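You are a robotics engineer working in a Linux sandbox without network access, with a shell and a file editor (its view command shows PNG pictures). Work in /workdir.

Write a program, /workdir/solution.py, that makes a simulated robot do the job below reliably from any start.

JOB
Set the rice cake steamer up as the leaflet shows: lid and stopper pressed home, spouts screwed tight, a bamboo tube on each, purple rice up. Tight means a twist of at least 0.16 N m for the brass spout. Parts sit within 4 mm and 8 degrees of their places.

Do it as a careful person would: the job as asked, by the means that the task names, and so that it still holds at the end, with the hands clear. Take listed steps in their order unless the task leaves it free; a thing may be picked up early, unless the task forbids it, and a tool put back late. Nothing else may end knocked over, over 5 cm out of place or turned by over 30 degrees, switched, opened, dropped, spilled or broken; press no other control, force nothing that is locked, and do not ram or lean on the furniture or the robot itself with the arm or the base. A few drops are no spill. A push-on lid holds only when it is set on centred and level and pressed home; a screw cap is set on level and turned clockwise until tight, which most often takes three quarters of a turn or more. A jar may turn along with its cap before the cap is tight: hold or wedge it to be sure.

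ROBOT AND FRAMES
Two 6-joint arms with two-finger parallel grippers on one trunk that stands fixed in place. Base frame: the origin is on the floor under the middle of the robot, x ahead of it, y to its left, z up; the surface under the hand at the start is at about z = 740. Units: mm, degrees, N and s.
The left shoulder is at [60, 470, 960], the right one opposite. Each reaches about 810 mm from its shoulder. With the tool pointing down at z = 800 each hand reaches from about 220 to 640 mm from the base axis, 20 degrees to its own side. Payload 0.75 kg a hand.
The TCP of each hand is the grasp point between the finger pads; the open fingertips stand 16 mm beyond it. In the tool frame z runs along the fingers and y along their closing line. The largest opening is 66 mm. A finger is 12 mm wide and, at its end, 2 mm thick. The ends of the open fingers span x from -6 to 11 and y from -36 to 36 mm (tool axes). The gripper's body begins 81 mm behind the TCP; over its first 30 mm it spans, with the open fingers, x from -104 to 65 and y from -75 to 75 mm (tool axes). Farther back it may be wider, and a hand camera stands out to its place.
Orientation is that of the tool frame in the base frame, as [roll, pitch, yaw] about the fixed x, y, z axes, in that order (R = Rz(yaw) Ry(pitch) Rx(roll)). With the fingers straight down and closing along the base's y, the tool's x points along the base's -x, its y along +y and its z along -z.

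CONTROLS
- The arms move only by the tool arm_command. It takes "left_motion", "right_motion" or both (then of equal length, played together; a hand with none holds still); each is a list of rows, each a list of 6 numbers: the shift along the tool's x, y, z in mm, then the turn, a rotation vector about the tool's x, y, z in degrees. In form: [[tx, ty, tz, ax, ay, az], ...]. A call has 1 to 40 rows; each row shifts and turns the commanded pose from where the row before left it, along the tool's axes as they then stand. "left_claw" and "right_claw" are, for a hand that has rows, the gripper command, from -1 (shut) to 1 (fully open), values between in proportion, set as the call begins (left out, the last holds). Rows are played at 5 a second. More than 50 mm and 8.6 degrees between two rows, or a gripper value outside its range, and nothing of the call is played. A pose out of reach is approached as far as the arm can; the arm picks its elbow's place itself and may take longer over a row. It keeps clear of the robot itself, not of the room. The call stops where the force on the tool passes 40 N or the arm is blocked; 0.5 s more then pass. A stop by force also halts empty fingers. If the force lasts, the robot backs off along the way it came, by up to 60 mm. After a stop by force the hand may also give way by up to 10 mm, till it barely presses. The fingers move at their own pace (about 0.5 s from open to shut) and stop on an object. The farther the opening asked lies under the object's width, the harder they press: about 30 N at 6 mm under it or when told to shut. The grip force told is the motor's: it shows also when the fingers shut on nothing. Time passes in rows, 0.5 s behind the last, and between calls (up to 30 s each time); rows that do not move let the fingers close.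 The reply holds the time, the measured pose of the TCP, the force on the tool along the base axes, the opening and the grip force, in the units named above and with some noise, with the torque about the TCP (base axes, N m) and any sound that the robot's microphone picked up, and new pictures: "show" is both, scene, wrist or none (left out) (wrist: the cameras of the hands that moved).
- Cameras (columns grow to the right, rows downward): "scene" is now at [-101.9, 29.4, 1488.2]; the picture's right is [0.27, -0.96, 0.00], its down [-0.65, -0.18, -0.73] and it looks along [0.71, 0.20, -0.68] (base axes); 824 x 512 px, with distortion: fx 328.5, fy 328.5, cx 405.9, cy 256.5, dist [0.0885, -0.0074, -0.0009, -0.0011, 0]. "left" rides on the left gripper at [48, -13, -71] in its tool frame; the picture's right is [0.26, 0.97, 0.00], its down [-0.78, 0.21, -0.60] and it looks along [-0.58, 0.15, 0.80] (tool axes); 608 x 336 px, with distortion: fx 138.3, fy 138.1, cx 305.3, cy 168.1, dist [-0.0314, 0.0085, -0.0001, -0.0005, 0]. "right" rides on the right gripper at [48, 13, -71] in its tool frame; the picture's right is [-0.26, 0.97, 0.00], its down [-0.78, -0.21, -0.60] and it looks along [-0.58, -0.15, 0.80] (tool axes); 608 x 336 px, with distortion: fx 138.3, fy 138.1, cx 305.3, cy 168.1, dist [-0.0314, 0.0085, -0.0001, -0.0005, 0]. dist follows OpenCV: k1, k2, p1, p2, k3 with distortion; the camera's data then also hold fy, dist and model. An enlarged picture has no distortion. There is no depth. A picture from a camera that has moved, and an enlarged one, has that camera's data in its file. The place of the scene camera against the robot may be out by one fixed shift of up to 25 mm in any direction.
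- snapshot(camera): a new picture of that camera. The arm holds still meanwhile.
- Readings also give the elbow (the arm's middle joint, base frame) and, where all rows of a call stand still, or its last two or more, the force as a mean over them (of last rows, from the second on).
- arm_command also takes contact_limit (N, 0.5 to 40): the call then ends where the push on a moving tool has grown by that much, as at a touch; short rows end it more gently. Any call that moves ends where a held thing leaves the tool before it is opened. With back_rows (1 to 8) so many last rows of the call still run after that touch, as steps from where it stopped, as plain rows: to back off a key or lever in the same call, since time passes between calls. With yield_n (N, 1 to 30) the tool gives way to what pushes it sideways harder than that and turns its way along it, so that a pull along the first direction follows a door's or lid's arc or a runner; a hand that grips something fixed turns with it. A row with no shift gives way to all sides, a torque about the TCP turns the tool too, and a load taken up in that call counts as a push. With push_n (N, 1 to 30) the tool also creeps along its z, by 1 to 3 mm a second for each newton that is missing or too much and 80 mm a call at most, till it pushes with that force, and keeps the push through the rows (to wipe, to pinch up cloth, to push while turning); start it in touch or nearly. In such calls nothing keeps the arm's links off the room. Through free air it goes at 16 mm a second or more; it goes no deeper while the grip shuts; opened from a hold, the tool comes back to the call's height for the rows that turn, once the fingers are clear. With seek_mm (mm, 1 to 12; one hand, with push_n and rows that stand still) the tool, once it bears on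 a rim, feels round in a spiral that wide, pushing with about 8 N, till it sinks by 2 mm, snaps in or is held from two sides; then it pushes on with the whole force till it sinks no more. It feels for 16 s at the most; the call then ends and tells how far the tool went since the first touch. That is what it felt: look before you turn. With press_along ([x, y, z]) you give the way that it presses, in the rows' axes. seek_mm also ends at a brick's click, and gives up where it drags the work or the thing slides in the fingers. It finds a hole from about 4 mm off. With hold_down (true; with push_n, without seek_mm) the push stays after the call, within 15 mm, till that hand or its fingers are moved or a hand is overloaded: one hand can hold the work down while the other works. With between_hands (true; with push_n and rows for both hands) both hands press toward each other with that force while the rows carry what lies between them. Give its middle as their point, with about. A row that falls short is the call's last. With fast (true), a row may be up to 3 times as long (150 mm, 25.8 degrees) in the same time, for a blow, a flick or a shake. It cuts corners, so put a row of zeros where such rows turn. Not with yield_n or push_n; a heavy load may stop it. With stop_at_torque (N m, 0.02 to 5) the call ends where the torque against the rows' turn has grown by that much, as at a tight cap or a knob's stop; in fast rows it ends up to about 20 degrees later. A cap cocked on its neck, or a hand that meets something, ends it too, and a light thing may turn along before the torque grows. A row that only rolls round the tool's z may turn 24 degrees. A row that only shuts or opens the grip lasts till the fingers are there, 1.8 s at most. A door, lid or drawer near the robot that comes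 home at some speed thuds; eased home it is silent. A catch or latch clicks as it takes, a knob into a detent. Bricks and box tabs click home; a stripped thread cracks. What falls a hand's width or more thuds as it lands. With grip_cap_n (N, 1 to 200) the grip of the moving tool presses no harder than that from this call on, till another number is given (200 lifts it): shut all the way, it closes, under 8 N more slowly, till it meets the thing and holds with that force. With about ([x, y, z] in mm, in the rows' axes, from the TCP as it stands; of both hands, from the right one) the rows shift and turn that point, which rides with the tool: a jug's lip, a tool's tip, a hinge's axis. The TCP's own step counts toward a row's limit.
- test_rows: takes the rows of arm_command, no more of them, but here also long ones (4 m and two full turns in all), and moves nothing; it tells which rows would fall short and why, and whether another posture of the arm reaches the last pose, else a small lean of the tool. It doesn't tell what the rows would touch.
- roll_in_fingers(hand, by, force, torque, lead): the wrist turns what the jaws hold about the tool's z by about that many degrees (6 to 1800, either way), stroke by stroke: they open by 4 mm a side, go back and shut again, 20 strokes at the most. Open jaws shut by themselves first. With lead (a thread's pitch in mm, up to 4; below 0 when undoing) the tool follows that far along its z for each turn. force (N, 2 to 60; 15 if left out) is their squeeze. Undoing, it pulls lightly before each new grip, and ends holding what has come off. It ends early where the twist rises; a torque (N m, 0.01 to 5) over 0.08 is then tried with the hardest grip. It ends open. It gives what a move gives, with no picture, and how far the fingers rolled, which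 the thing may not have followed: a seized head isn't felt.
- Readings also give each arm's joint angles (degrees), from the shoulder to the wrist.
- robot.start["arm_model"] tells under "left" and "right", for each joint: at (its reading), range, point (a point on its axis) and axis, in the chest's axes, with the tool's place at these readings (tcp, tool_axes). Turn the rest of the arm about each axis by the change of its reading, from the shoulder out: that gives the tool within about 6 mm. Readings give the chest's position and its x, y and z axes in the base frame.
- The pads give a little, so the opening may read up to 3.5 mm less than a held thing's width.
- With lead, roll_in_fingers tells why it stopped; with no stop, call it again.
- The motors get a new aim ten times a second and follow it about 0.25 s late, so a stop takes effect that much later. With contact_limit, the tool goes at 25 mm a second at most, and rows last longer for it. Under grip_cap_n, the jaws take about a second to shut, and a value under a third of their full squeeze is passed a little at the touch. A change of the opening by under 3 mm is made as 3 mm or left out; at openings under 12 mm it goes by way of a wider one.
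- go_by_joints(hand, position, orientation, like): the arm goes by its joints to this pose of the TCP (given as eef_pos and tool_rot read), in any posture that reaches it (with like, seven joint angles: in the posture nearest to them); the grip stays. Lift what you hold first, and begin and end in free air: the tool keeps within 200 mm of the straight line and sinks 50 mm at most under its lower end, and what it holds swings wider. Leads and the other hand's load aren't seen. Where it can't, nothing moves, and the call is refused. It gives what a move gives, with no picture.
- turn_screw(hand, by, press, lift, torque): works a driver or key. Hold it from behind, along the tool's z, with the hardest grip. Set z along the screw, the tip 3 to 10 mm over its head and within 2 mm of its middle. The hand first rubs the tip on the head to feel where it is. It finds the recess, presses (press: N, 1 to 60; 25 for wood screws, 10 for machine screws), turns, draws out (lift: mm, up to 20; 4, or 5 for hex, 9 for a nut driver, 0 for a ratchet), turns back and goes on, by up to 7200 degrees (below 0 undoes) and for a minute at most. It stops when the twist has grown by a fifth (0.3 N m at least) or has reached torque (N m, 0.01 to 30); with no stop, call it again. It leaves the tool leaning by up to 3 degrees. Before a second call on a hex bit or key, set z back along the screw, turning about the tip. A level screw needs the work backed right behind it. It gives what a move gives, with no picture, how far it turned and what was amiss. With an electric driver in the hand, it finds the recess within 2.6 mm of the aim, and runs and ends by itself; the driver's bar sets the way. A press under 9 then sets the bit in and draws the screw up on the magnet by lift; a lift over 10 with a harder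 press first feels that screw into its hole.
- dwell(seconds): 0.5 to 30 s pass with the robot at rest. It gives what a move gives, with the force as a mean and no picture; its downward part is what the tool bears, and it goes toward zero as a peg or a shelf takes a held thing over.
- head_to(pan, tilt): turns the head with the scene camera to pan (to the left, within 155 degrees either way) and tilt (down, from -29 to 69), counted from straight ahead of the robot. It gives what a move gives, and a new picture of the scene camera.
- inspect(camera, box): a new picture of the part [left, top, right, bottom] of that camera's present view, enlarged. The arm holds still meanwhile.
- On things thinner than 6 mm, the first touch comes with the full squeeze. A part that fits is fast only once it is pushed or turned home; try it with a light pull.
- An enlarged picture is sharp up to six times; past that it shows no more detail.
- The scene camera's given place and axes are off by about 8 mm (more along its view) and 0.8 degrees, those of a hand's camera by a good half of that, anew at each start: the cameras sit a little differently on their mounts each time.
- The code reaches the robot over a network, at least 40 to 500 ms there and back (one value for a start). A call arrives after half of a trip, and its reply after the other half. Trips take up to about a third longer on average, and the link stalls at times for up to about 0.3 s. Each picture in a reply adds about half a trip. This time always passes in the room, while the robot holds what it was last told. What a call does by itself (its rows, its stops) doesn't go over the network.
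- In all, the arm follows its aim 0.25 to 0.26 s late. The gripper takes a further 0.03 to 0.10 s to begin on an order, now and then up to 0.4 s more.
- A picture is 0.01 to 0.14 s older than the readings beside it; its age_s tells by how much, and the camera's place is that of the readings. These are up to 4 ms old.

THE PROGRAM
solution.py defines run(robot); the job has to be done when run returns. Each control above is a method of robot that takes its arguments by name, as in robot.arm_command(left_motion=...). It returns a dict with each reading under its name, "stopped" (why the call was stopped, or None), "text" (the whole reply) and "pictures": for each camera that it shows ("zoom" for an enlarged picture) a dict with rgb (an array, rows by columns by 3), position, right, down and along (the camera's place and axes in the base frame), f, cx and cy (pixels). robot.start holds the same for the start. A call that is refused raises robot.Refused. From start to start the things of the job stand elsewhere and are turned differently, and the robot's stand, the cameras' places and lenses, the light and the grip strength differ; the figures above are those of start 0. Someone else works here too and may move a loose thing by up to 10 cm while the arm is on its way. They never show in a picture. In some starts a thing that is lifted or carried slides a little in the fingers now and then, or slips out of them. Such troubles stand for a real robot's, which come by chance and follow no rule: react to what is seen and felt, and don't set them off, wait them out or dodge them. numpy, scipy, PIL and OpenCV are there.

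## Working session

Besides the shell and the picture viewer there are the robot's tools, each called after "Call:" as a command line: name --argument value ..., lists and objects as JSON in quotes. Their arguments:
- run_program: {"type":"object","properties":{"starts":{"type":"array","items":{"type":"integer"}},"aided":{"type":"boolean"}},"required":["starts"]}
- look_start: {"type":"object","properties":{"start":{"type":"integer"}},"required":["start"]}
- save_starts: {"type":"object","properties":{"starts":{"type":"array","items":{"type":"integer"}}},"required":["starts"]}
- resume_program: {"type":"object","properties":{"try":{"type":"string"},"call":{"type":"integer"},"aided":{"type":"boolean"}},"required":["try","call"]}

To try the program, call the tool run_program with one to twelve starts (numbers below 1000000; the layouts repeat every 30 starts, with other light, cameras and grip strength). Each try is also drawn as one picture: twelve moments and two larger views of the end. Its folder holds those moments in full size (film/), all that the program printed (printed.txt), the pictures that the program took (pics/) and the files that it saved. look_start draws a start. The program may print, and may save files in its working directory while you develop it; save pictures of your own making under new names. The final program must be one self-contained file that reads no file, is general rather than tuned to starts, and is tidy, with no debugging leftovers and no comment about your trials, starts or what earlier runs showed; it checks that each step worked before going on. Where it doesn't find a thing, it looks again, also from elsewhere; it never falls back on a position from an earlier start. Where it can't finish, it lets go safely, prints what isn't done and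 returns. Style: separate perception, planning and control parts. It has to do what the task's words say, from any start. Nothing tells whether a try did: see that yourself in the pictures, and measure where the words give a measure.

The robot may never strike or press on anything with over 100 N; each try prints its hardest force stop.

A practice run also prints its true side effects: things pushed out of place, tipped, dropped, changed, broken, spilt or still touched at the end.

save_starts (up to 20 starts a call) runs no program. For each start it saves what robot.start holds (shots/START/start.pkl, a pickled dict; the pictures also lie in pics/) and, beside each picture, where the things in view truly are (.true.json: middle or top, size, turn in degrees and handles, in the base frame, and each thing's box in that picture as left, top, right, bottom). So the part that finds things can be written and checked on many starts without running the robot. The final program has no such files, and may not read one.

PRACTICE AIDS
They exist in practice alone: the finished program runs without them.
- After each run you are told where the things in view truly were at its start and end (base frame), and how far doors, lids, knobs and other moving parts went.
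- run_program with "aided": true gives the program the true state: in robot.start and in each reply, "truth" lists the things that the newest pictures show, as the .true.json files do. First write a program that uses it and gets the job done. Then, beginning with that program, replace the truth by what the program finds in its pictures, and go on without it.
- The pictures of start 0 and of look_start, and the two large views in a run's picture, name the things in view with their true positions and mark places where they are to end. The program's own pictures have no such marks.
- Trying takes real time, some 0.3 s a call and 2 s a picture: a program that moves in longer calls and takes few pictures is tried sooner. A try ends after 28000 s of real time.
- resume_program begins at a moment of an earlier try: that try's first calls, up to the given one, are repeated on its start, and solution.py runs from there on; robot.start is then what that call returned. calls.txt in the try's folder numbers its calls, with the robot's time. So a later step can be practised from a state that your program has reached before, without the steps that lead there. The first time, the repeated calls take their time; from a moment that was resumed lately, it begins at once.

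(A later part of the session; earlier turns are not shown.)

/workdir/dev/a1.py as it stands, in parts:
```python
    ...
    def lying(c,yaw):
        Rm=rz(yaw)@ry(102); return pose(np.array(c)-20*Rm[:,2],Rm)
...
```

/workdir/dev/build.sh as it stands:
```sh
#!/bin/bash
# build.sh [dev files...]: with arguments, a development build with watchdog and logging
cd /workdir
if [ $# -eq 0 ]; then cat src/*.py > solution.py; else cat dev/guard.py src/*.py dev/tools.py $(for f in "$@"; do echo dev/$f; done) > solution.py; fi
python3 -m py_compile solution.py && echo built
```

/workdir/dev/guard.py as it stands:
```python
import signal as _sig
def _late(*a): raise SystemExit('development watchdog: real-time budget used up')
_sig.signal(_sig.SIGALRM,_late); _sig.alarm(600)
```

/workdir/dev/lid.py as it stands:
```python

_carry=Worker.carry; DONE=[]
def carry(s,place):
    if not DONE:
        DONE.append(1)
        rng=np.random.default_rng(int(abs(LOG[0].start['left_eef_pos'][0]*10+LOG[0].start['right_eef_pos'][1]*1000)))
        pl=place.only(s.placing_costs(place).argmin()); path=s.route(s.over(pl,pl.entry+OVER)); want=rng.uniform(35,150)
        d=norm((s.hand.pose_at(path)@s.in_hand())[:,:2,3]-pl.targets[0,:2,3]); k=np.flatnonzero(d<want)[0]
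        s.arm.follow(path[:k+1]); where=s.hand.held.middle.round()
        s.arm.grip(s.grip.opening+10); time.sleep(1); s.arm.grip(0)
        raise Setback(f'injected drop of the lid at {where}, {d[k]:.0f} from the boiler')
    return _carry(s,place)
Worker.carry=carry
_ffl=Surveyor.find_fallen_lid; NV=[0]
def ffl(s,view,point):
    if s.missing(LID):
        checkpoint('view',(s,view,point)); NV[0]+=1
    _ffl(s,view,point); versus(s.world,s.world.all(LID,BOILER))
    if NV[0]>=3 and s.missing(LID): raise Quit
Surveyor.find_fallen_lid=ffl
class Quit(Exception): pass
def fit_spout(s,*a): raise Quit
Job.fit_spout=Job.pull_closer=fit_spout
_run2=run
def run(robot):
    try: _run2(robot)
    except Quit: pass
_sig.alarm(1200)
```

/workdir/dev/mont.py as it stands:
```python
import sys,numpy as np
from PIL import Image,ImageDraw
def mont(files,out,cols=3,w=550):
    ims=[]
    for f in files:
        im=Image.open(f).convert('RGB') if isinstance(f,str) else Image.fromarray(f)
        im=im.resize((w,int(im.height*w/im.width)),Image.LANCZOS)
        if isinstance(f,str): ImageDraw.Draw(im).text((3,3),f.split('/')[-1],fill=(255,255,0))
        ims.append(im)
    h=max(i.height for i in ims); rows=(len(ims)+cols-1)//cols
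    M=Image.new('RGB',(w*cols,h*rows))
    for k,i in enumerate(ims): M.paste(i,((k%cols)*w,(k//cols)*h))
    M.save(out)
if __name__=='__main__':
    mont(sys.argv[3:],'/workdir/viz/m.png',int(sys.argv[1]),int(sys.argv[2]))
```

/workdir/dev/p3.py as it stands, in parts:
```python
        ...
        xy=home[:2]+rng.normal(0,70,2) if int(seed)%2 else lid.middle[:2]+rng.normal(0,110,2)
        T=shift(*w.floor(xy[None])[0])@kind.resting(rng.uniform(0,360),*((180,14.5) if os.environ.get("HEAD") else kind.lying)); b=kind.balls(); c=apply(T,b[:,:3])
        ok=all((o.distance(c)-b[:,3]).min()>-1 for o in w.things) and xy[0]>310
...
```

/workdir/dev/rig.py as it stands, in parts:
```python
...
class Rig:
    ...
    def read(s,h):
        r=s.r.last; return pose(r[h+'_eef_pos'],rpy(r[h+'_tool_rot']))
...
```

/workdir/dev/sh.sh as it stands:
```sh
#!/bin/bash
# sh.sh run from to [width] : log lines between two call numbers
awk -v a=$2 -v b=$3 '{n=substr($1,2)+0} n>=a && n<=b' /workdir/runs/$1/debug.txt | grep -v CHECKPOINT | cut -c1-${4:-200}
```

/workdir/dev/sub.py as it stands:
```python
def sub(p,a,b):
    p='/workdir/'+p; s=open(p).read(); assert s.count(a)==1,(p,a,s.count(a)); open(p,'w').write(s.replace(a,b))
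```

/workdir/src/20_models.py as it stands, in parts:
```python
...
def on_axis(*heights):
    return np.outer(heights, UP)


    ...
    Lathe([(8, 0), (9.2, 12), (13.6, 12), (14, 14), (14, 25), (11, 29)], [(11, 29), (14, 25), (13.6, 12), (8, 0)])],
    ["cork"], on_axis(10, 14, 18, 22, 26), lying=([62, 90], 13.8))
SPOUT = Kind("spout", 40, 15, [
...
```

```bash
cd /workdir; python3 dev/mont.py 2 700 runs/031_start102/pics/135_zoom.png runs/031_start102/pics/137_zoom.png runs/031_start102/pics/013_scene.png runs/031_start105/pics/013_scene.png; cat dev/l2.py
```

```text
# crop pictures round the true stopper: l2.py RUN:from:to ...
exec(open('/workdir/dev/off.py').read())
ims=[]
for a in sys.argv[1:]:
    run,lo,hi=a.split(':'); L=loadlog(run); n=0
    for i in range(int(lo),int(hi)):
        c=[o for o in L[i][2].get('truth') or [] if o['name']=='cork stopper']; f=f'/workdir/runs/{run}/m{i+1:04d}.png'
        for k,p in L[i][2]['pictures'].items():
            if c and 'file' in p and n<8:
                v=plainview(p['file']); x=np.array([c[0]['centre']]); px=v.project(x)[0]; s=v.focus[0]/norm(x[0]-v.eye)
                if v.shows(px[None],10)[0]:
                    g=f'/workdir/runs/{run}/m{i:04d}.png'; im=np.array(Image.open(g).convert('RGB')) if os.path.exists(g) else v.rgb
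                    r=int(50*s); o=cv2.getRectSubPix(np.ascontiguousarray(im),(2*r,2*r),tuple(map(float,px))); o=cv2.resize(o,(195,195),interpolation=cv2.INTER_CUBIC)
                    cv2.putText(o,f"{run[9:]}:{i} {L[i][1].get('camera','')[:1]} {s:.1f}",(2,12),0,.45,(255,255,0)); ims.append(o); n+=1
    ims+= [np.zeros((195,195,3),np.uint8)]*(-len(ims)%8)
sheet(ims,8)
```

View /workdir/viz/m.png

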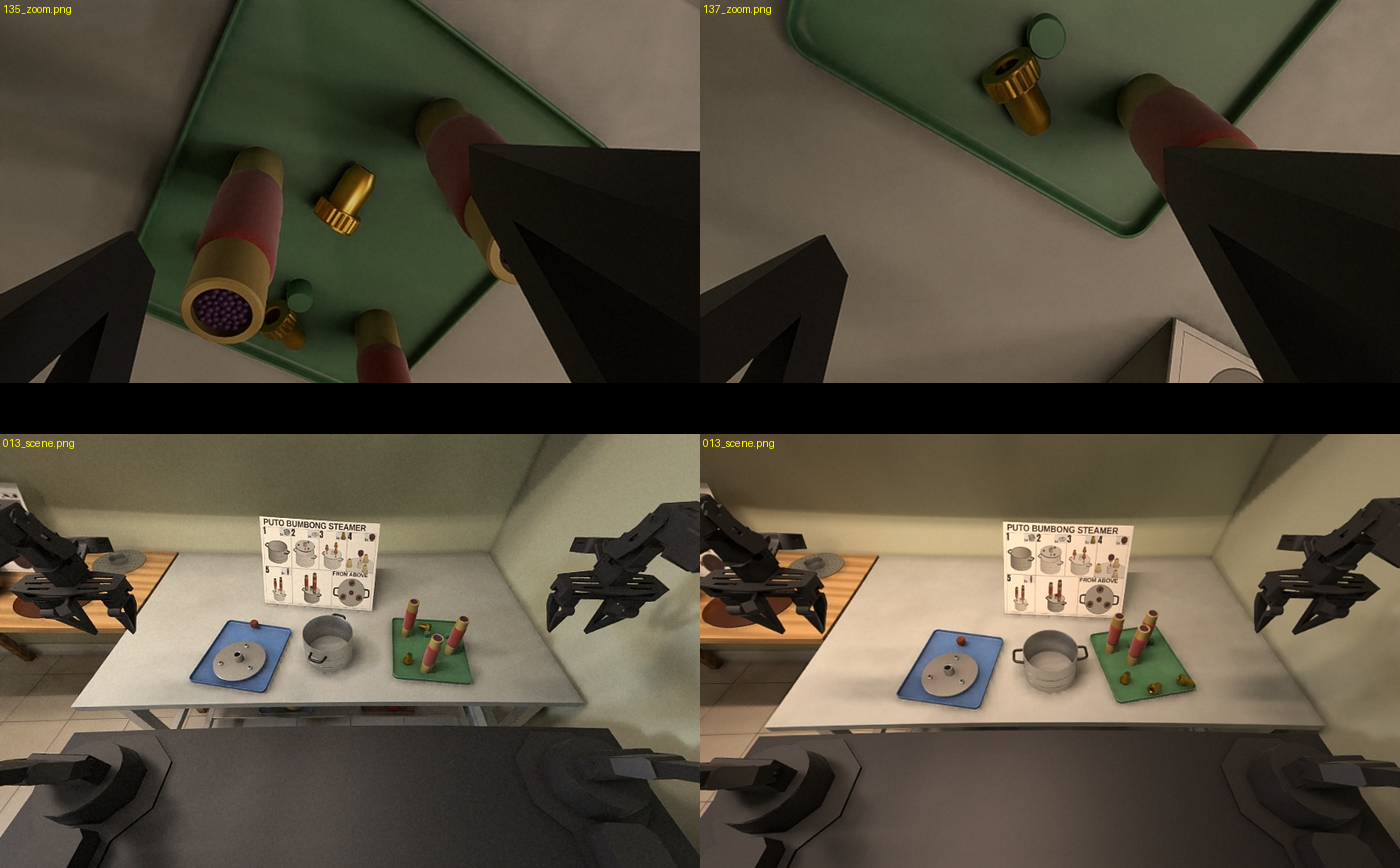

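```bash
cd /workdir; cat > /tmp/e.py <<'EOF'
exec(open('/workdir/dev/sub.py').read())
sub('src/20_models.py','''["cork"], on_axis(10, 14, 18, 22, 26), lying''','''["cork", "plug"], on_axis(6, 10, 14, 18, 22, 26), lying''')
sub('dev/p3.py','else kind.lying))','else (rng.choice(kind.lying[0]),kind.lying[1])))')
EOF
python3 /tmp/e.py; dev/build.sh full.py quick.py
```

```text
built
```

Call:
run_program --starts '[99,102,105,107]' --aided true

```text
start 99: the program ran to its end; ended at 365 s after 194 calls; force stops 0; side effects: steamer tube1 is still touched; picture: runs/032_start99/film.png
truly, at the start (base frame, mm): steamer boiler middle [430.0, 60.0, 792.0], turned -24.0 degrees; bamboo tube middle [426.0, -217.0, 819.0], turned 87.0 degrees; bamboo tube middle [352.0, -348.0, 819.0], turned 163.0 degrees; bamboo tube middle [449.0, -325.0, 819.0], turned 8.0 degrees; steamer lid middle [405.0, 353.0, 764.0], turned 98.0 degrees; cork stopper middle [524.0, 373.0, 758.0], turned -93.0 degrees; brass spout middle [301.0, -211.0, 764.0], turned 87.0 degrees; brass spout middle [450.0, -267.0, 757.0], turned 111.0 degrees; brass spout middle [348.0, -261.0, 757.0], turned 79.0 degrees; green tray middle [362.0, -284.0, 751.0], turned -93.0 degrees; leaflet middle [682.0, -44.0, 873.0], turned -88.0 degrees
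truly, at the end (base frame, mm): steamer boiler middle [408.0, 79.0, 793.0], turned -28.0 degrees; bamboo tube middle [426.0, -217.0, 819.0], turned 87.0 degrees; bamboo tube middle [462.0, 80.0, 974.0], turned -117.0 degrees; bamboo tube middle [449.0, -325.0, 819.0], turned 8.0 degrees; steamer lid middle [408.0, 79.0, 857.0], turned 31.0 degrees; cork stopper middle [408.0, 79.0, 880.0], turned 162.0 degrees; brass spout middle [301.0, -211.0, 764.0], turned 87.0 degrees; brass spout middle [448.0, -268.0, 757.0], turned 148.0 degrees; brass spout middle [346.0, -261.0, 757.0], turned 115.0 degrees; leaflet middle [682.0, -44.0, 873.0], turned -88.0 degrees; blue tray middle [415.0, 376.0, 747.0], turned -77.0 degrees
[94] Setback: injected drop of the stopper at [520. 280. 834.]
[163] Setback: injected drop of the tube at [ 396. -315.  908.]
[194] tube over the stud, true tilt 0

start 102: the program ran to its end; ended at 1171 s after 422 calls; force stops 0; side effects: steamer tube1 on the floor; picture: runs/032_start102/film.png
truly, at the start (base frame, mm): steamer boiler middle [479.0, 49.0, 792.0], turned 160.0 degrees; bamboo tube middle [563.0, -223.0, 819.0], turned 84.0 degrees; bamboo tube middle [407.0, -262.0, 819.0], turned 52.0 degrees; bamboo tube middle [482.0, -354.0, 819.0], turned -70.0 degrees; steamer lid middle [444.0, 334.0, 764.0], turned -101.0 degrees; cork stopper middle [601.0, 317.0, 758.0], turned 36.0 degrees; brass spout middle [439.0, -210.0, 764.0], turned 84.0 degrees; brass spout middle [468.0, -296.0, 757.0], turned 172.0 degrees; brass spout middle [588.0, -291.0, 757.0], turned 54.0 degrees; blue tray middle [478.0, 327.0, 747.0], turned -101.0 degrees; green tray middle [496.0, -286.0, 751.0], turned -96.0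 degrees
truly, at the end (base frame, mm): steamer boiler middle [421.0, 87.0, 793.0], turned 160.0 degrees; bamboo tube middle [563.0, -223.0, 819.0], turned 84.0 degrees; bamboo tube middle [147.0, -413.0, 19.0], turned 138.0 degrees; bamboo tube middle [482.0, -354.0, 819.0], turned -70.0 degrees; steamer lid middle [421.0, 87.0, 857.0], turned 160.0 degrees; cork stopper middle [421.0, 87.0, 880.0], turned -42.0 degrees; brass spout middle [439.0, -210.0, 764.0], turned 84.0 degrees; brass spout middle [468.0, -294.0, 757.0], turned 136.0 degrees; brass spout middle [589.0, -292.0, 757.0], turned 17.0 degrees; blue tray middle [476.0, 329.0, 747.0], turned -102.0 degrees; green tray middle [496.0, -286.0, 751.0], turned -96.0 degrees
[104] Setback: injected drop of the stopper at [504. 164. 874.]
[184] Setback: injected drop of the tube at [ 346. -229.  860.]
[224] Setback: dropped tube not found
[263] Setback: dropped tube not found
[302] Setback: dropped tube not found
[341] Setback: dropped tube not found
[380] Setback: dropped tube not found
[419] Setback: dropped tube not found
[422] Not done: spout, 0 of 3 fitted.
[422] Not done: tube, 0 of 3 fitted.

start 105: the program ran to its end; ended at 1154 s after 404 calls; force stops 0; side effects: steamer tube2 on the floor; picture: runs/032_start105/film.png
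truly, at the start (base frame, mm): steamer boiler middle [414.0, -22.0, 792.0], turned -86.0 degrees; bamboo tube middle [498.0, -221.0, 819.0], turned 101.0 degrees; bamboo tube middle [510.0, -318.0, 819.0], turned -167.0 degrees; bamboo tube middle [449.0, -280.0, 819.0], turned -43.0 degrees; steamer lid middle [399.0, 275.0, 764.0], turned -100.0 degrees; cork stopper middle [522.0, 264.0, 758.0], turned 96.0 degrees; brass spout middle [376.0, -245.0, 764.0], turned 101.0 degrees; brass spout middle [368.0, -417.0, 757.0], turned -26.0 degrees; brass spout middle [346.0, -326.0, 757.0], turned -90.0 degrees; blue tray middle [433.0, 269.0, 747.0], turned -100.0 degrees; green tray middle [453.0, -301.0, 751.0], turned -79.0 degrees; leaflet middle [757.0, -79.0, 873.0], turned -94.0 degrees
truly, at the end (base frame, mm): steamer boiler middle [373.0, 39.0, 793.0], turned -85.0 degrees; bamboo tube middle [498.0, -221.0, 819.0], turned 101.0 degrees; bamboo tube middle [510.0, -318.0, 819.0], turned -167.0 degrees; bamboo tube middle [147.0, -613.0, 19.0], turned -88.0 degrees; steamer lid middle [373.0, 39.0, 857.0], turned 155.0 degrees; cork stopper middle [373.0, 39.0, 880.0], turned 46.0 degrees; brass spout middle [376.0, -245.0, 764.0], turned 101.0 degrees; brass spout middle [368.0, -417.0, 757.0], turned -26.0 degrees; brass spout middle [346.0, -326.0, 757.0], turned -90.0 degrees; blue tray middle [433.0, 269.0, 747.0], turned -100.0 degrees; green tray middle [453.0, -301.0, 751.0], turned -79.0 degrees
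[103] Setback: injected drop of the stopper at [480. 184. 869.]
[166] Setback: injected drop of the tube at [ 283. -140.  890.]
[206] Setback: dropped tube not found
[245] Setback: dropped tube not found
[284] Setback: dropped tube not found
[323] Setback: dropped tube not found
[362] Setback: dropped tube not found
[401] Setback: dropped tube not found
[404] Not done: spout, 0 of 3 fitted.
[404] Not done: tube, 0 of 3 fitted.

start 107: the program ran to its end; ended at 1061 s after 383 calls; force stops 3, the hardest at 41 N; side effects: steamer tube1 is still touched; picture: runs/032_start107/film.png
truly, at the start (base frame, mm): steamer boiler middle [436.0, 77.0, 792.0], turned 160.0 degrees; bamboo tube middle [490.0, -134.0, 819.0], turned 83.0 degrees; bamboo tube middle [396.0, -179.0, 819.0], turned 116.0 degrees; bamboo tube middle [592.0, -203.0, 815.0], turned -88.0 degrees; steamer lid middle [403.0, 402.0, 764.0], turned -172.0 degrees; cork stopper middle [527.0, 333.0, 758.0], turned 84.0 degrees; brass spout middle [366.0, -118.0, 764.0], turned 83.0 degrees; brass spout middle [445.0, -301.0, 757.0], turned -174.0 degrees; brass spout middle [327.0, -245.0, 757.0], turned -26.0 degrees; green tray middle [422.0, -196.0, 751.0], turned -97.0 degrees; blue tray middle [444.0, 382.0, 747.0], turned -96.0 degrees
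truly, at the end (base frame, mm): steamer boiler middle [424.0, 89.0, 793.0], turned 160.0 degrees; bamboo tube middle [491.0, -35.0, 765.0], turned -17.0 degrees; bamboo tube middle [479.0, 97.0, 967.0], turned -139.0 degrees; bamboo tube middle [592.0, -203.0, 815.0], turned -88.0 degrees; steamer lid middle [424.0, 89.0, 857.0], turned 159.0 degrees; cork stopper middle [424.0, 89.0, 880.0], turned 136.0 degrees; brass spout middle [362.0, -118.0, 764.0], turned 83.0 degrees; brass spout middle [444.0, -302.0, 757.0], turned -134.0 degrees; brass spout middle [328.0, -242.0, 757.0], turned 28.0 degrees; leaflet middle [735.0, 186.0, 873.0], turned -83.0 degrees; blue tray middle [443.0, 387.0, 747.0], turned -95.0 degrees; green tray middle [419.0, -195.0, 751.0], turned -96.0 degrees
[98] Setback: injected drop of the stopper at [527. 282. 840.]
[110] Setback: the stopper is not where it was
[181] Setback: injected drop of the tube at [454. -26. 993.]
[227] Setback: the right arm was stopped: stopped in row 8 (right hand): the force on the tool passed its limit at 41 N (the readings are from after the stop); the commanded pose is now the measured one
[245] Setback: the right arm was stopped: stopped in row 8 (right hand): the force on the tool passed its limit at 40 N (the readings are from after the stop); the commanded pose is now the measured one
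[302] Setback: the right arm was stopped: stopped in row 6 (right hand): the force on the tool passed its limit at 40 N (the readings are from after the stop); the commanded pose is now the measured one
[352] Setback: the tube is not where it was
[383] tube over the stud, true tilt 1
```

```bash
cd /workdir; dev/sh.sh 032_start107 181 250 210 | grep -v "  match" | head -120
```

```text
[181 356s] PRINT Setback: injected drop of the tube at [454. -26. 993.]
[185 366s]  follow r [ 290.1 -449.2 1060.4] err [0.1 0.8 0.4] [ 0.4  0.2 -0.1] F [0.8 0.4 0.7] T [0.05 0.07 0.05] gap 52.8 0.1
[189 386s]  follow r [ 450.4 -164.   992.9] err [-0.5  0.3  0.1] [ 0.1 -0.1 -0. ] F [ 0.5 -0.8  0.2] T [-0.06  0.02 -0.02] gap 52.8 0.1
[191 396s]  follow r [ 421.  -193.5  972.1] err [-1.   1.  -2.1] [0.  0.4 0.1] F [ 0.2 -0.2 -0.2] T [ 0.04 -0.02  0.  ] gap 52.8 0.0
[193 406s]  follow r [ 516.8 -175.   972.6] err [-0.8 -0.1  2.4] [ 0.1 -0.   0.2] F [-1.7 -0.9 -0.8] T [ 0.   -0.07  0.02] gap 52.8 0.2
[195 417s]  follow r [ 519.3 -285.4  924.3] err [-0.5  0.1 -1. ] [-0.1  0.2 -0. ] F [ 0.  -0.5  0.6] T [ 0.01 -0.01  0.  ] gap 52.8 0.1
[197 425s]  follow r [ 290.5 -449.1 1061.4] err [0.4 0.3 1.3] [ 0.1 -0.1  0. ] F [-0.7  0.1 -0.3] T [-0.01 -0.07  0.03] gap 52.8 0.1
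[198 429s]  follow l [511.3 194.3 973. ] err [-0.8  1.3  3. ] [ 0.3 -0.3 -0. ] F [-3.5  3.  -1.3] T [-0.03 -0.05  0.  ] gap 5.8 0.1
[200 436s]  follow l [ 289.5  448.9 1060.7] err [-0.9 -0.6  0.6] [-0.1 -0.1  0.2] F [0.  0.2 0. ] T [-0.05  0.01  0.01] gap 5.8 0.1
[201 439s]  follow r [ 294.1 -471.   966.9] err [-1.4 -0.3 -3.1] [-0.3  0.9 -0. ] F [ 1.2  0.2 -2. ] T [ 0.02  0.02 -0.01] gap 52.8 0.0
[203 444s]  follow r [ 364.9 -309.2  973.4] err [ 0.5 -0.7 -0.8] [ 0.   0.2 -0.3] F [0.7 0.2 0.7] T [-0.05  0.11  0.02] gap 52.8 0.2
[205 450s]  follow r [ 289.9 -450.4 1060.5] err [-0.1 -0.4  0.4] [-0.  -0.4 -0.1] F [-1.2 -0.7 -0.1] T [ 0.03 -0.02  0.01] gap 52.8 0.1
[206 455s]  follow l [311.5  58.2 970.4] err [0.4 0.3 0.4] [ 0.2 -0.2 -0.2] F [-1.   4.2 -2.1] T [-0.05 -0.07 -0.05] gap 5.8 0.0
[208 460s]  follow l [312.4 276.5 969.7] err [ 1.1 -1.4 -0.2] [ 0.   0.  -0.1] F [-0.6  0.3  0.2] T [-0.05 -0.02  0.02] gap 5.8 0.0
[210 464s]  follow l [294.3 469.6 973.7] err [-1.1 -1.4 -0.3] [ 0.1 -0.1 -0. ] F [-0.8 -0.3  0.1] T [ 0.   -0.05  0.03] gap 5.8 0.0
[212 468s]  follow l [ 289.1  449.3 1057.6] err [-1.1 -0.6 -2.3] [ 0.   0.2 -0.2] F [-2.4 -0.4 -2.1] T [-0.06 -0.04  0.  ] gap 5.8 0.1
[213 472s]  follow r [ 515.2 -407.5  972.2] err [-0.2  1.7  2.1] [ 0.1 -0.5  0.1] F [-2.3 -0.6 -0.6] T [ 0.05 -0.06  0.01] gap 52.8 0.0
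[215 476s]  follow r [ 530.6 -278.7  971.5] err [-0.5 -0.9  1.5] [ 0.  -0.   0.1] F [-2.4 -1.3 -1.8] T [ 0.1  -0.08 -0.03] gap 52.8 0.0
[217 487s]  follow r [ 290.9 -448.4 1060.7] err [0.8 1.1 0.5] [ 0.  -0.1  0.2] F [0.7 0.8 1.2] T [-0.01  0.1  -0.01] gap 52.8 0.1
[218 492s]  follow l [519.3 142.5 925.9] err [0.9 1.2 0.6] [ 0.1 -0.3 -0.4] F [ 0.1 -1.1  1. ] T [0.05 0.01 0.  ] gap 5.8 0.0
[220 498s]  follow l [517.  252.4 967.9] err [ 1.5  2.1 -1.9] [0.  0.3 0.2] F [-1.4 -0.1 -1.6] T [ 0.06 -0.03 -0.04] gap 5.8 0.1
[222 503s]  follow l [531.1 384.  969.2] err [ 0.3  1.6 -0.8] [0. 0. 0.] F [-0.6 -0.2 -1.6] T [-0.01 -0.06  0.01] gap 5.8 0.1
[223 503s] STOCK blu[444,385,746]l1 gre[425,-202,750]l1 boi[424,87,793]l0 lid[425,88,857]l0F lea[639,172,872]l1 tub[513,-105,770]l95 tub[594,-207,815]l0 spo[328,-247,757]l102 spo[446,-307,757]l102 spo[367,-121,
[223 503s] STEP blu[444,385,746]l1 gre[425,-202,750]l1 boi[424,87,793]l0 lid[425,88,857]l0F lea[639,172,872]l1 tub[513,-105,770]l95 tub[594,-207,815]l0 spo[328,-247,757]l102 spo[446,-307,757]l102 spo[367,-121,7
[224 508s]  follow l [ 289.8  449.  1060.8] err [-0.3 -0.8  0.8] [-0.1 -0.1  0.1] F [ 0.5  0.4 -0.9] T [ 0.    0.04 -0.01] gap 5.8 0.1
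[224 508s] TAKE right tube [ 512.87 -104.71  770.37] cost 7.2 pitch 100 roll 1 h 134 aux False
[225 513s]  follow r [ 524.3 -209.7  898. ] err [ 0.  -0.9  1.8] [ 0.1 -0.1  0.1] F [-1.4 -1.6 -0.4] T [ 0.11 -0.04  0.02] gap 48.8 0.0
[226 513s]    vs tube true [511.0, -102.0, 770.0] y12 t98 err [ 1.3 -2.9  0.7] lean 96.3 y114
[227 516s]    reply: stopped in row 8 (right hand): the force on the tool passed its limit at 41 N (the readings are from after the stop); the commanded pose is now the measured one
[227 516s]  follow r [ 562.  -175.3  898.2] err [ 34.8 -19.5  84.8] [ 3.7 -8.  -3.5] F [3.1 2.3 0. ] T [ 0.01 -0.02  0.  ] gap 48.8 0.0
[227 516s] PRINT Setback: the right arm was stopped: stopped in row 8 (right hand): the force on the tool passed its limit at 41 N (the readings are from after the stop); the commanded pose is now the measured 
[231 523s]  follow r [ 546.  -178.8  945.6] err [ 0.1 -0.   0.2] [-0.3  0.5 -0.4] F [3.2 2.  0. ] T [-0.05  0.02  0.02] gap 48.8 0.1
[233 529s]  follow r [ 289.8 -449.9 1060.1] err [-0.3  0.  -0. ] [ 0.1 -0.1 -0.1] F [-0.2 -0.6  0.2] T [-0.03 -0.04  0.01] gap 48.8 0.1
[237 541s]  follow r [ 449.  -288.5 1048.4] err [ 0.5 -0.  -0.5] [-0.1  0.3 -0.4] F [-1.8 -0.6 -1. ] T [ 0.04 -0.07 -0.04] gap 48.8 0.0
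[239 552s]  follow r [ 459.6 -207.9  973.7] err [-1.  -0.1 -0.1] [-0.1  0.1  0.1] F [-0.8  1.1 -0.5] T [0.01 0.05 0.  ] gap 48.8 0.1
[241 566s]  follow r [ 511.3 -256.4  923.1] err [ 1.  -2.4 -2. ] [-0.2  0.4 -0.2] F [ 1.4  0.1 -0.6] T [-0.05  0.06  0.04] gap 48.8 0.1
[242 566s] STOCK blu[444,384,746]l1 gre[426,-201,750]l1 boi[425,87,793]l0 lid[426,88,857]l0F lea[639,172,872]l1 tub[521,-101,770]l97 tub[586,-21,758]l91 tub[596,-206,815]l0 spo[329,-247,757]l102 spo[447,-307,75
[242 566s] STEP blu[444,384,746]l1 gre[426,-201,750]l1 boi[425,87,793]l0 lid[426,88,857]l0F lea[639,172,872]l1 tub[521,-101,770]l97 tub[586,-21,758]l91 tub[596,-206,815]l0 spo[329,-247,757]l102 spo[447,-307,757
[242 566s] TAKE right tube [ 520.74 -100.82  769.93] cost 9.2 pitch 100 roll 1 h 134 aux False
[243 581s]  follow r [ 541.6 -173.   910.4] err [1.2 0.4 0.2] [ 0.1  0.1 -0.1] F [1.9 1.8 0.1] T [-0.02  0.03  0.01] gap 48.8 0.1
[244 581s]    vs tube true [518.0, -98.0, 771.0] y8 t98 err [ 2.8 -2.8 -1. ] lean 96.7 y110
[245 585s]    reply: stopped in row 8 (right hand): the force on the tool passed its limit at 40 N (the readings are from after the stop); the commanded pose is now the measured one
[245 585s]  follow r [ 549.7 -149.8  885.8] err [17.5  3.2 73.7] [ 4.2 -6.  -0.5] F [2.  0.6 4.7] T [-0.09  0.16 -0.02] gap 48.8 0.1
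[245 585s] PRINT Setback: the right arm was stopped: stopped in row 8 (right hand): the force on the tool passed its limit at 40 N (the readings are from after the stop); the commanded pose is now the measured 
[249 594s]  follow r [ 290.7 -449.9 1060.8] err [ 0.7 -0.2  0.6] [ 0.1 -0.4 -0. ] F [ 0.5 -0.3 -0.2] T [ 0.01 -0.05 -0.01] gap 48.8 0.0
```

View /workdir/runs/032_start107/film.png

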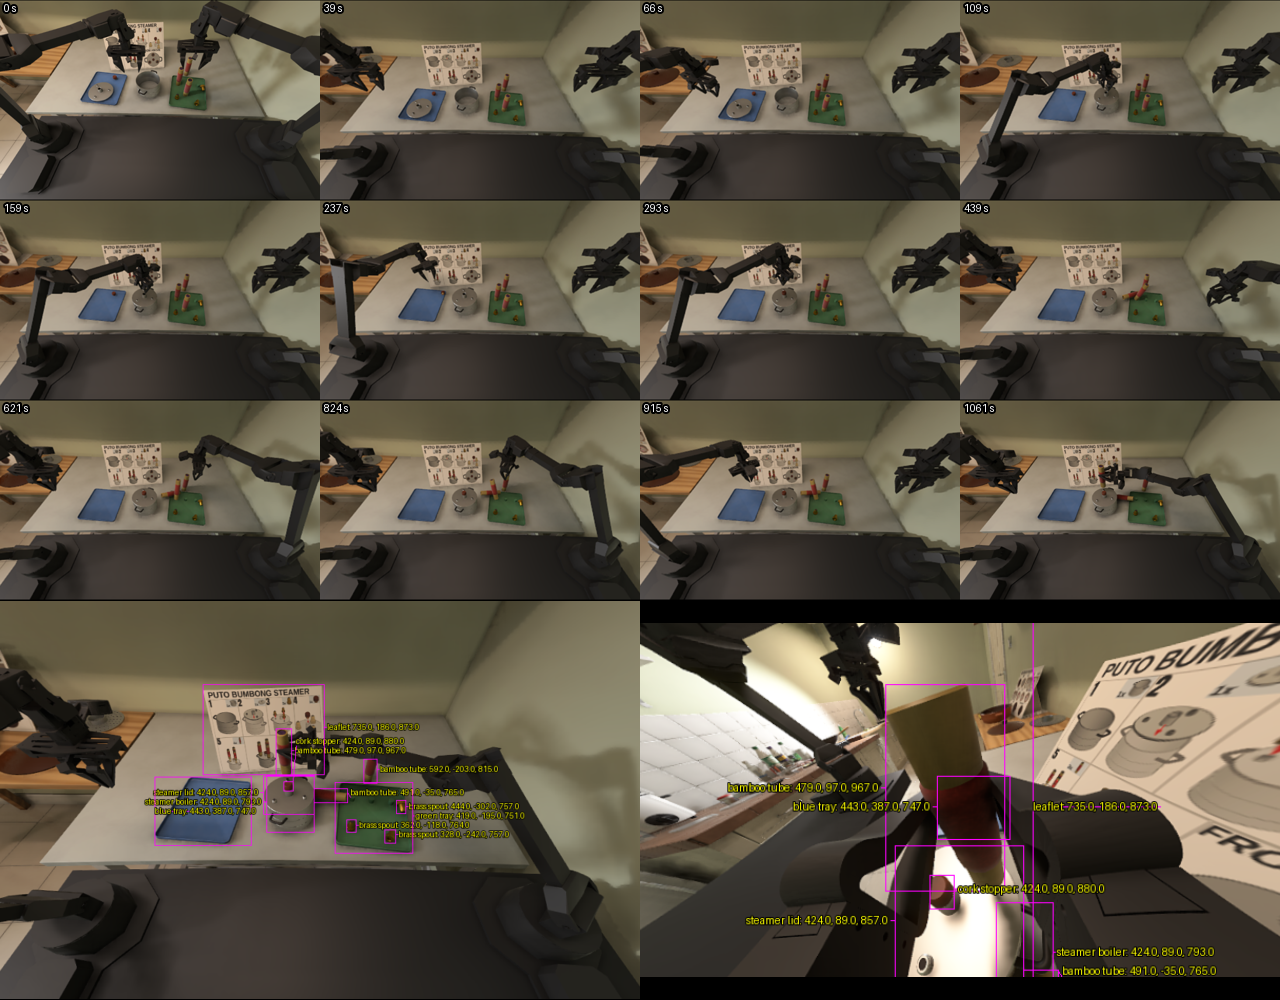

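```bash
cd /workdir; dev/build.sh full.py lid.py
```

```text
built
```

Call:
run_program --starts '[96,98,90,95]' --aided true

```text
start 96: the program ran to its end; ended at 204 s after 103 calls; force stops 0; side effects: none; picture: runs/033_start96/film.png
truly, at the start (base frame, mm): steamer boiler middle [422.0, 35.0, 792.0], turned 18.0 degrees; bamboo tube middle [447.0, -172.0, 819.0], turned 93.0 degrees; bamboo tube middle [454.0, -340.0, 819.0], turned 167.0 degrees; bamboo tube middle [344.0, -259.0, 819.0], turned 82.0 degrees; steamer lid middle [408.0, 298.0, 764.0], turned -178.0 degrees; cork stopper middle [521.0, 359.0, 758.0], turned -112.0 degrees; brass spout middle [322.0, -178.0, 764.0], turned 93.0 degrees; brass spout middle [401.0, -327.0, 757.0], turned 46.0 degrees; brass spout middle [505.0, -304.0, 757.0], turned -35.0 degrees; green tray middle [390.0, -245.0, 751.0], turned -87.0 degrees; leaflet middle [699.0, -16.0, 873.0], turned -88.0 degrees; blue tray middle [403.0, 325.0, 747.0], turned -83.0 degrees
truly, at the end (base frame, mm): steamer boiler middle [422.0, 35.0, 793.0], turned 18.0 degrees; bamboo tube middle [447.0, -172.0, 819.0], turned 93.0 degrees; bamboo tube middle [454.0, -340.0, 819.0], turned 167.0 degrees; bamboo tube middle [344.0, -259.0, 819.0], turned 82.0 degrees; steamer lid middle [422.0, 35.0, 857.0], turned 18.0 degrees; cork stopper middle [521.0, 359.0, 758.0], turned -112.0 degrees; brass spout middle [322.0, -178.0, 764.0], turned 93.0 degrees; brass spout middle [401.0, -327.0, 757.0], turned 46.0 degrees; brass spout middle [505.0, -304.0, 757.0], turned -35.0 degrees; leaflet middle [699.0, -16.0, 873.0], turned -88.0 degrees; green tray middle [390.0, -245.0, 751.0], turned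 -87.0 degrees; blue tray middle [403.0, 325.0, 747.0], turned -83.0 degrees
[46] Setback: injected drop of the lid at [456.  93. 897.], 67 from the boiler

start 98: the program ran to its end; ended at 188 s after 102 calls; force stops 0; side effects: none; picture: runs/033_start98/film.png
truly, at the start (base frame, mm): steamer boiler middle [473.0, 31.0, 792.0], turned 7.0 degrees; bamboo tube middle [525.0, -233.0, 819.0], turned 94.0 degrees; bamboo tube middle [572.0, -366.0, 819.0], turned 33.0 degrees; bamboo tube middle [469.0, -377.0, 819.0], turned 40.0 degrees; steamer lid middle [408.0, 292.0, 764.0], turned -150.0 degrees; cork stopper middle [551.0, 317.0, 758.0], turned -110.0 degrees; brass spout middle [400.0, -240.0, 764.0], turned 94.0 degrees; brass spout middle [293.0, -389.0, 753.0], turned 49.0 degrees; brass spout middle [492.0, -289.0, 757.0], turned 99.0 degrees; blue tray middle [437.0, 280.0, 747.0], turned -88.0 degrees; green tray middle [470.0, -306.0, 751.0], turned -86.0 degrees
truly, at the end (base frame, mm): steamer boiler middle [474.0, 30.0, 793.0], turned 7.0 degrees; bamboo tube middle [525.0, -233.0, 819.0], turned 94.0 degrees; bamboo tube middle [572.0, -366.0, 819.0], turned 33.0 degrees; bamboo tube middle [469.0, -377.0, 819.0], turned 40.0 degrees; steamer lid middle [474.0, 30.0, 857.0], turned -175.0 degrees; cork stopper middle [551.0, 319.0, 758.0], turned -110.0 degrees; brass spout middle [400.0, -240.0, 764.0], turned 94.0 degrees; brass spout middle [293.0, -389.0, 753.0], turned 49.0 degrees; brass spout middle [492.0, -289.0, 757.0], turned 99.0 degrees; leaflet middle [742.0, 26.0, 873.0], turned -92.0 degrees; blue tray middle [438.0, 283.0, 747.0], turned -87.0 degrees; green tray middle [470.0, -306.0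, 751.0], turned -86.0 degrees
[40] Setback: injected drop of the lid at [485. 160. 965.], 125 from the boiler

start 90: the program ran to its end; ended at 243 s after 105 calls; force stops 0; side effects: none; picture: runs/033_start90/film.png
truly, at the start (base frame, mm): steamer boiler middle [518.0, 73.0, 792.0], turned -46.0 degrees; bamboo tube middle [550.0, -135.0, 819.0], turned 90.0 degrees; bamboo tube middle [452.0, -292.0, 819.0], turned -22.0 degrees; bamboo tube middle [541.0, -229.0, 819.0], turned 79.0 degrees; steamer lid middle [459.0, 338.0, 765.0], turned 16.0 degrees; cork stopper middle [571.0, 446.0, 758.0], turned 57.0 degrees; brass spout middle [425.0, -135.0, 764.0], turned 90.0 degrees; brass spout middle [449.0, -240.0, 757.0], turned 178.0 degrees; brass spout middle [604.0, -282.0, 757.0], turned -92.0 degrees; green tray middle [490.0, -205.0, 751.0], turned -90.0 degrees
truly, at the end (base frame, mm): steamer boiler middle [519.0, 71.0, 793.0], turned -46.0 degrees; bamboo tube middle [550.0, -135.0, 819.0], turned 90.0 degrees; bamboo tube middle [452.0, -292.0, 819.0], turned -22.0 degrees; bamboo tube middle [541.0, -229.0, 819.0], turned 79.0 degrees; steamer lid middle [519.0, 71.0, 857.0], turned -163.0 degrees; cork stopper middle [570.0, 447.0, 758.0], turned 56.0 degrees; brass spout middle [425.0, -135.0, 764.0], turned 90.0 degrees; brass spout middle [449.0, -240.0, 757.0], turned 178.0 degrees; brass spout middle [604.0, -282.0, 757.0], turned -92.0 degrees; leaflet middle [815.0, -19.0, 873.0], turned -97.0 degrees; green tray middle [490.0, -205.0, 751.0], turned -90.0 degrees; blue tray middle [492.0, 401.0, 747.0], turned -66.0 degrees
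[46] Setback: injected drop of the lid at [528. 202. 905.], 130 from the boiler

start 95: the program ran to its end; ended at 220 s after 102 calls; force stops 0; side effects: none; picture: runs/033_start95/film.png
truly, at the start (base frame, mm): steamer boiler middle [476.0, 39.0, 792.0], turned -6.0 degrees; bamboo tube middle [581.0, -181.0, 819.0], turned 88.0 degrees; bamboo tube middle [512.0, -344.0, 819.0], turned -48.0 degrees; bamboo tube middle [631.0, -261.0, 819.0], turned 91.0 degrees; steamer lid middle [406.0, 363.0, 765.0], turned 74.0 degrees; cork stopper middle [532.0, 322.0, 758.0], turned -97.0 degrees; brass spout middle [456.0, -177.0, 764.0], turned 88.0 degrees; brass spout middle [434.0, -228.0, 757.0], turned 49.0 degrees; brass spout middle [451.0, -317.0, 764.0], turned 88.0 degrees; green tray middle [519.0, -249.0, 751.0], turned -92.0 degrees
truly, at the end (base frame, mm): steamer boiler middle [476.0, 38.0, 793.0], turned -6.0 degrees; bamboo tube middle [581.0, -181.0, 819.0], turned 88.0 degrees; bamboo tube middle [512.0, -344.0, 819.0], turned -48.0 degrees; bamboo tube middle [631.0, -261.0, 819.0], turned 91.0 degrees; steamer lid middle [476.0, 38.0, 857.0], turned 174.0 degrees; cork stopper middle [532.0, 325.0, 758.0], turned -97.0 degrees; brass spout middle [456.0, -177.0, 764.0], turned 88.0 degrees; brass spout middle [434.0, -228.0, 757.0], turned 49.0 degrees; brass spout middle [451.0, -317.0, 764.0], turned 88.0 degrees; green tray middle [519.0, -249.0, 751.0], turned -92.0 degrees; leaflet middle [814.0, 55.0, 873.0], turned -98.0 degrees; blue tray middle [461.0, 361.0, 747.0], turned -96.0 degrees
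[40] Setback: injected drop of the lid at [492. 175. 896.], 136 from the boiler
```

```bash
cd /workdir; dev/build.sh; cp solution.py keep/solution_033.py; cp -r src src_bak033; dev/build.sh full.py; cat dev/full.py | head -60
```

```text
built
built
def brief(w):
    return ' '.join(f"{t.kind.name[:3]}{np.round(t.middle).astype(int).tolist()}l{lean(t.pose):.0f}{'F' if t.fitted else ''}{'?' if t.guessed else ''}".replace(' ','') for t in w.things)
def wrapm(cls,name,after=None,before=None):
    f=getattr(cls,name)
    def g(s,*a,**k):
        if before: before(s,*a,**k)
        r=f(s,*a,**k)
        if after: after(s,r,*a,**k)
        return r
    setattr(cls,name,g)
_print=print
def print(*a): _print(f'[{LOG[0].n}]',*a); say('PRINT',*a)
def off(s,place,thing=None): return np.round(place.offset(thing or s.hand.held),1)
wrapm(Job,'advance',before=lambda s: (say('STEP real %.0f'%(time.time()-T0),brief(s.world)),checkpoint('job',s)))
wrapm(Job,'take_stock',after=lambda s,r: say('STOCK',brief(s.world)))
wrapm(Worker,'take',before=lambda s,p: say('TAKE',s.side,p.thing.kind.name,p.thing.middle,f"cost {p.cost:.1f} pitch {180-lean(p.grip.tool):.0f} roll {int(p.grip.tool[2,0]>0)} h {p.grip.height} aux {p.place is not None and p.place.base is None}"),after=lambda s,r,p: say('TOOK gap',s.hand.gap))
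wrapm(Worker,'see_hold',after=lambda s,r: (say('HOLD',r,'gap',s.hand.gap,np.round(apply(s.in_hand(),on_axis(s.grip.height))[0],1),'axis',np.round(s.in_hand()[:3,2],2)),versus(s.world,[s.hand.held])))
wrapm(Worker,'align',after=lambda s,r,p: say('ALIGNED',off(s,p),'lean %.1f'%lean(s.hand.held.pose)))
wrapm(Arm,'dip',after=lambda s,r,p,w,*a: say('DIP err',np.round(s.point(p)-w,1),'F',s.reading('force')))
wrapm(Worker,'press_home',before=lambda s,t: say('PRESS_HOME',t.kind.name))
wrapm(Worker,'carry',after=lambda s,r,p: say('BROUGHT',off(s,r),'lean %.1f'%lean(s.hand.held.pose),'q',np.round(s.hand.joints)))
wrapm(Worker,'lower',after=lambda s,r,p,h: say('LOWERED to',h,off(s,p),'F',s.arm.reading('force')))
wrapm(Worker,'insert',after=lambda s,r,p,*a: say('INSERTED',off(s,p,r)))
wrapm(Arm,'stir',after=lambda s,r,*a: state(s,'STIR'))
wrapm(Arm,'swivel',after=lambda s,r,p,rolls,*a,**k: k and state(s,f'ROLL {s.hand.posture.q[5]:.1f} {k} {bool(r)}'))
wrapm(Worker,'squeeze',before=lambda s,t: say('SQUEEZE',t.kind.name,np.round(apply(inv(s.hand.pose)@t.pose,on_axis(s.grip.height))[0],1)))
wrapm(World,'seat',before=lambda s,t,p: (say('SEAT',t.kind.name,np.round(p.offset(t),1),'lean %.1f'%lean(t.pose)),versus(s,[t,p.base])))
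wrapm(Worker,'sight',after=lambda s,r,t,*a: versus(s.world,[t]))
T0=time.time(); _sig.alarm(3600)
_run=run
def run(robot):
    LOG[0]=robot=Log(robot)
    try:
        if RESUME: job=restore(robot.r,RESUME); job.run()
        else: _run(robot)
    except Exception: say(traceback.format_exc()); raise
    say('END real %.0f'%(time.time()-T0))
Job.MOST_SETBACKS=5
RESUME=None
```

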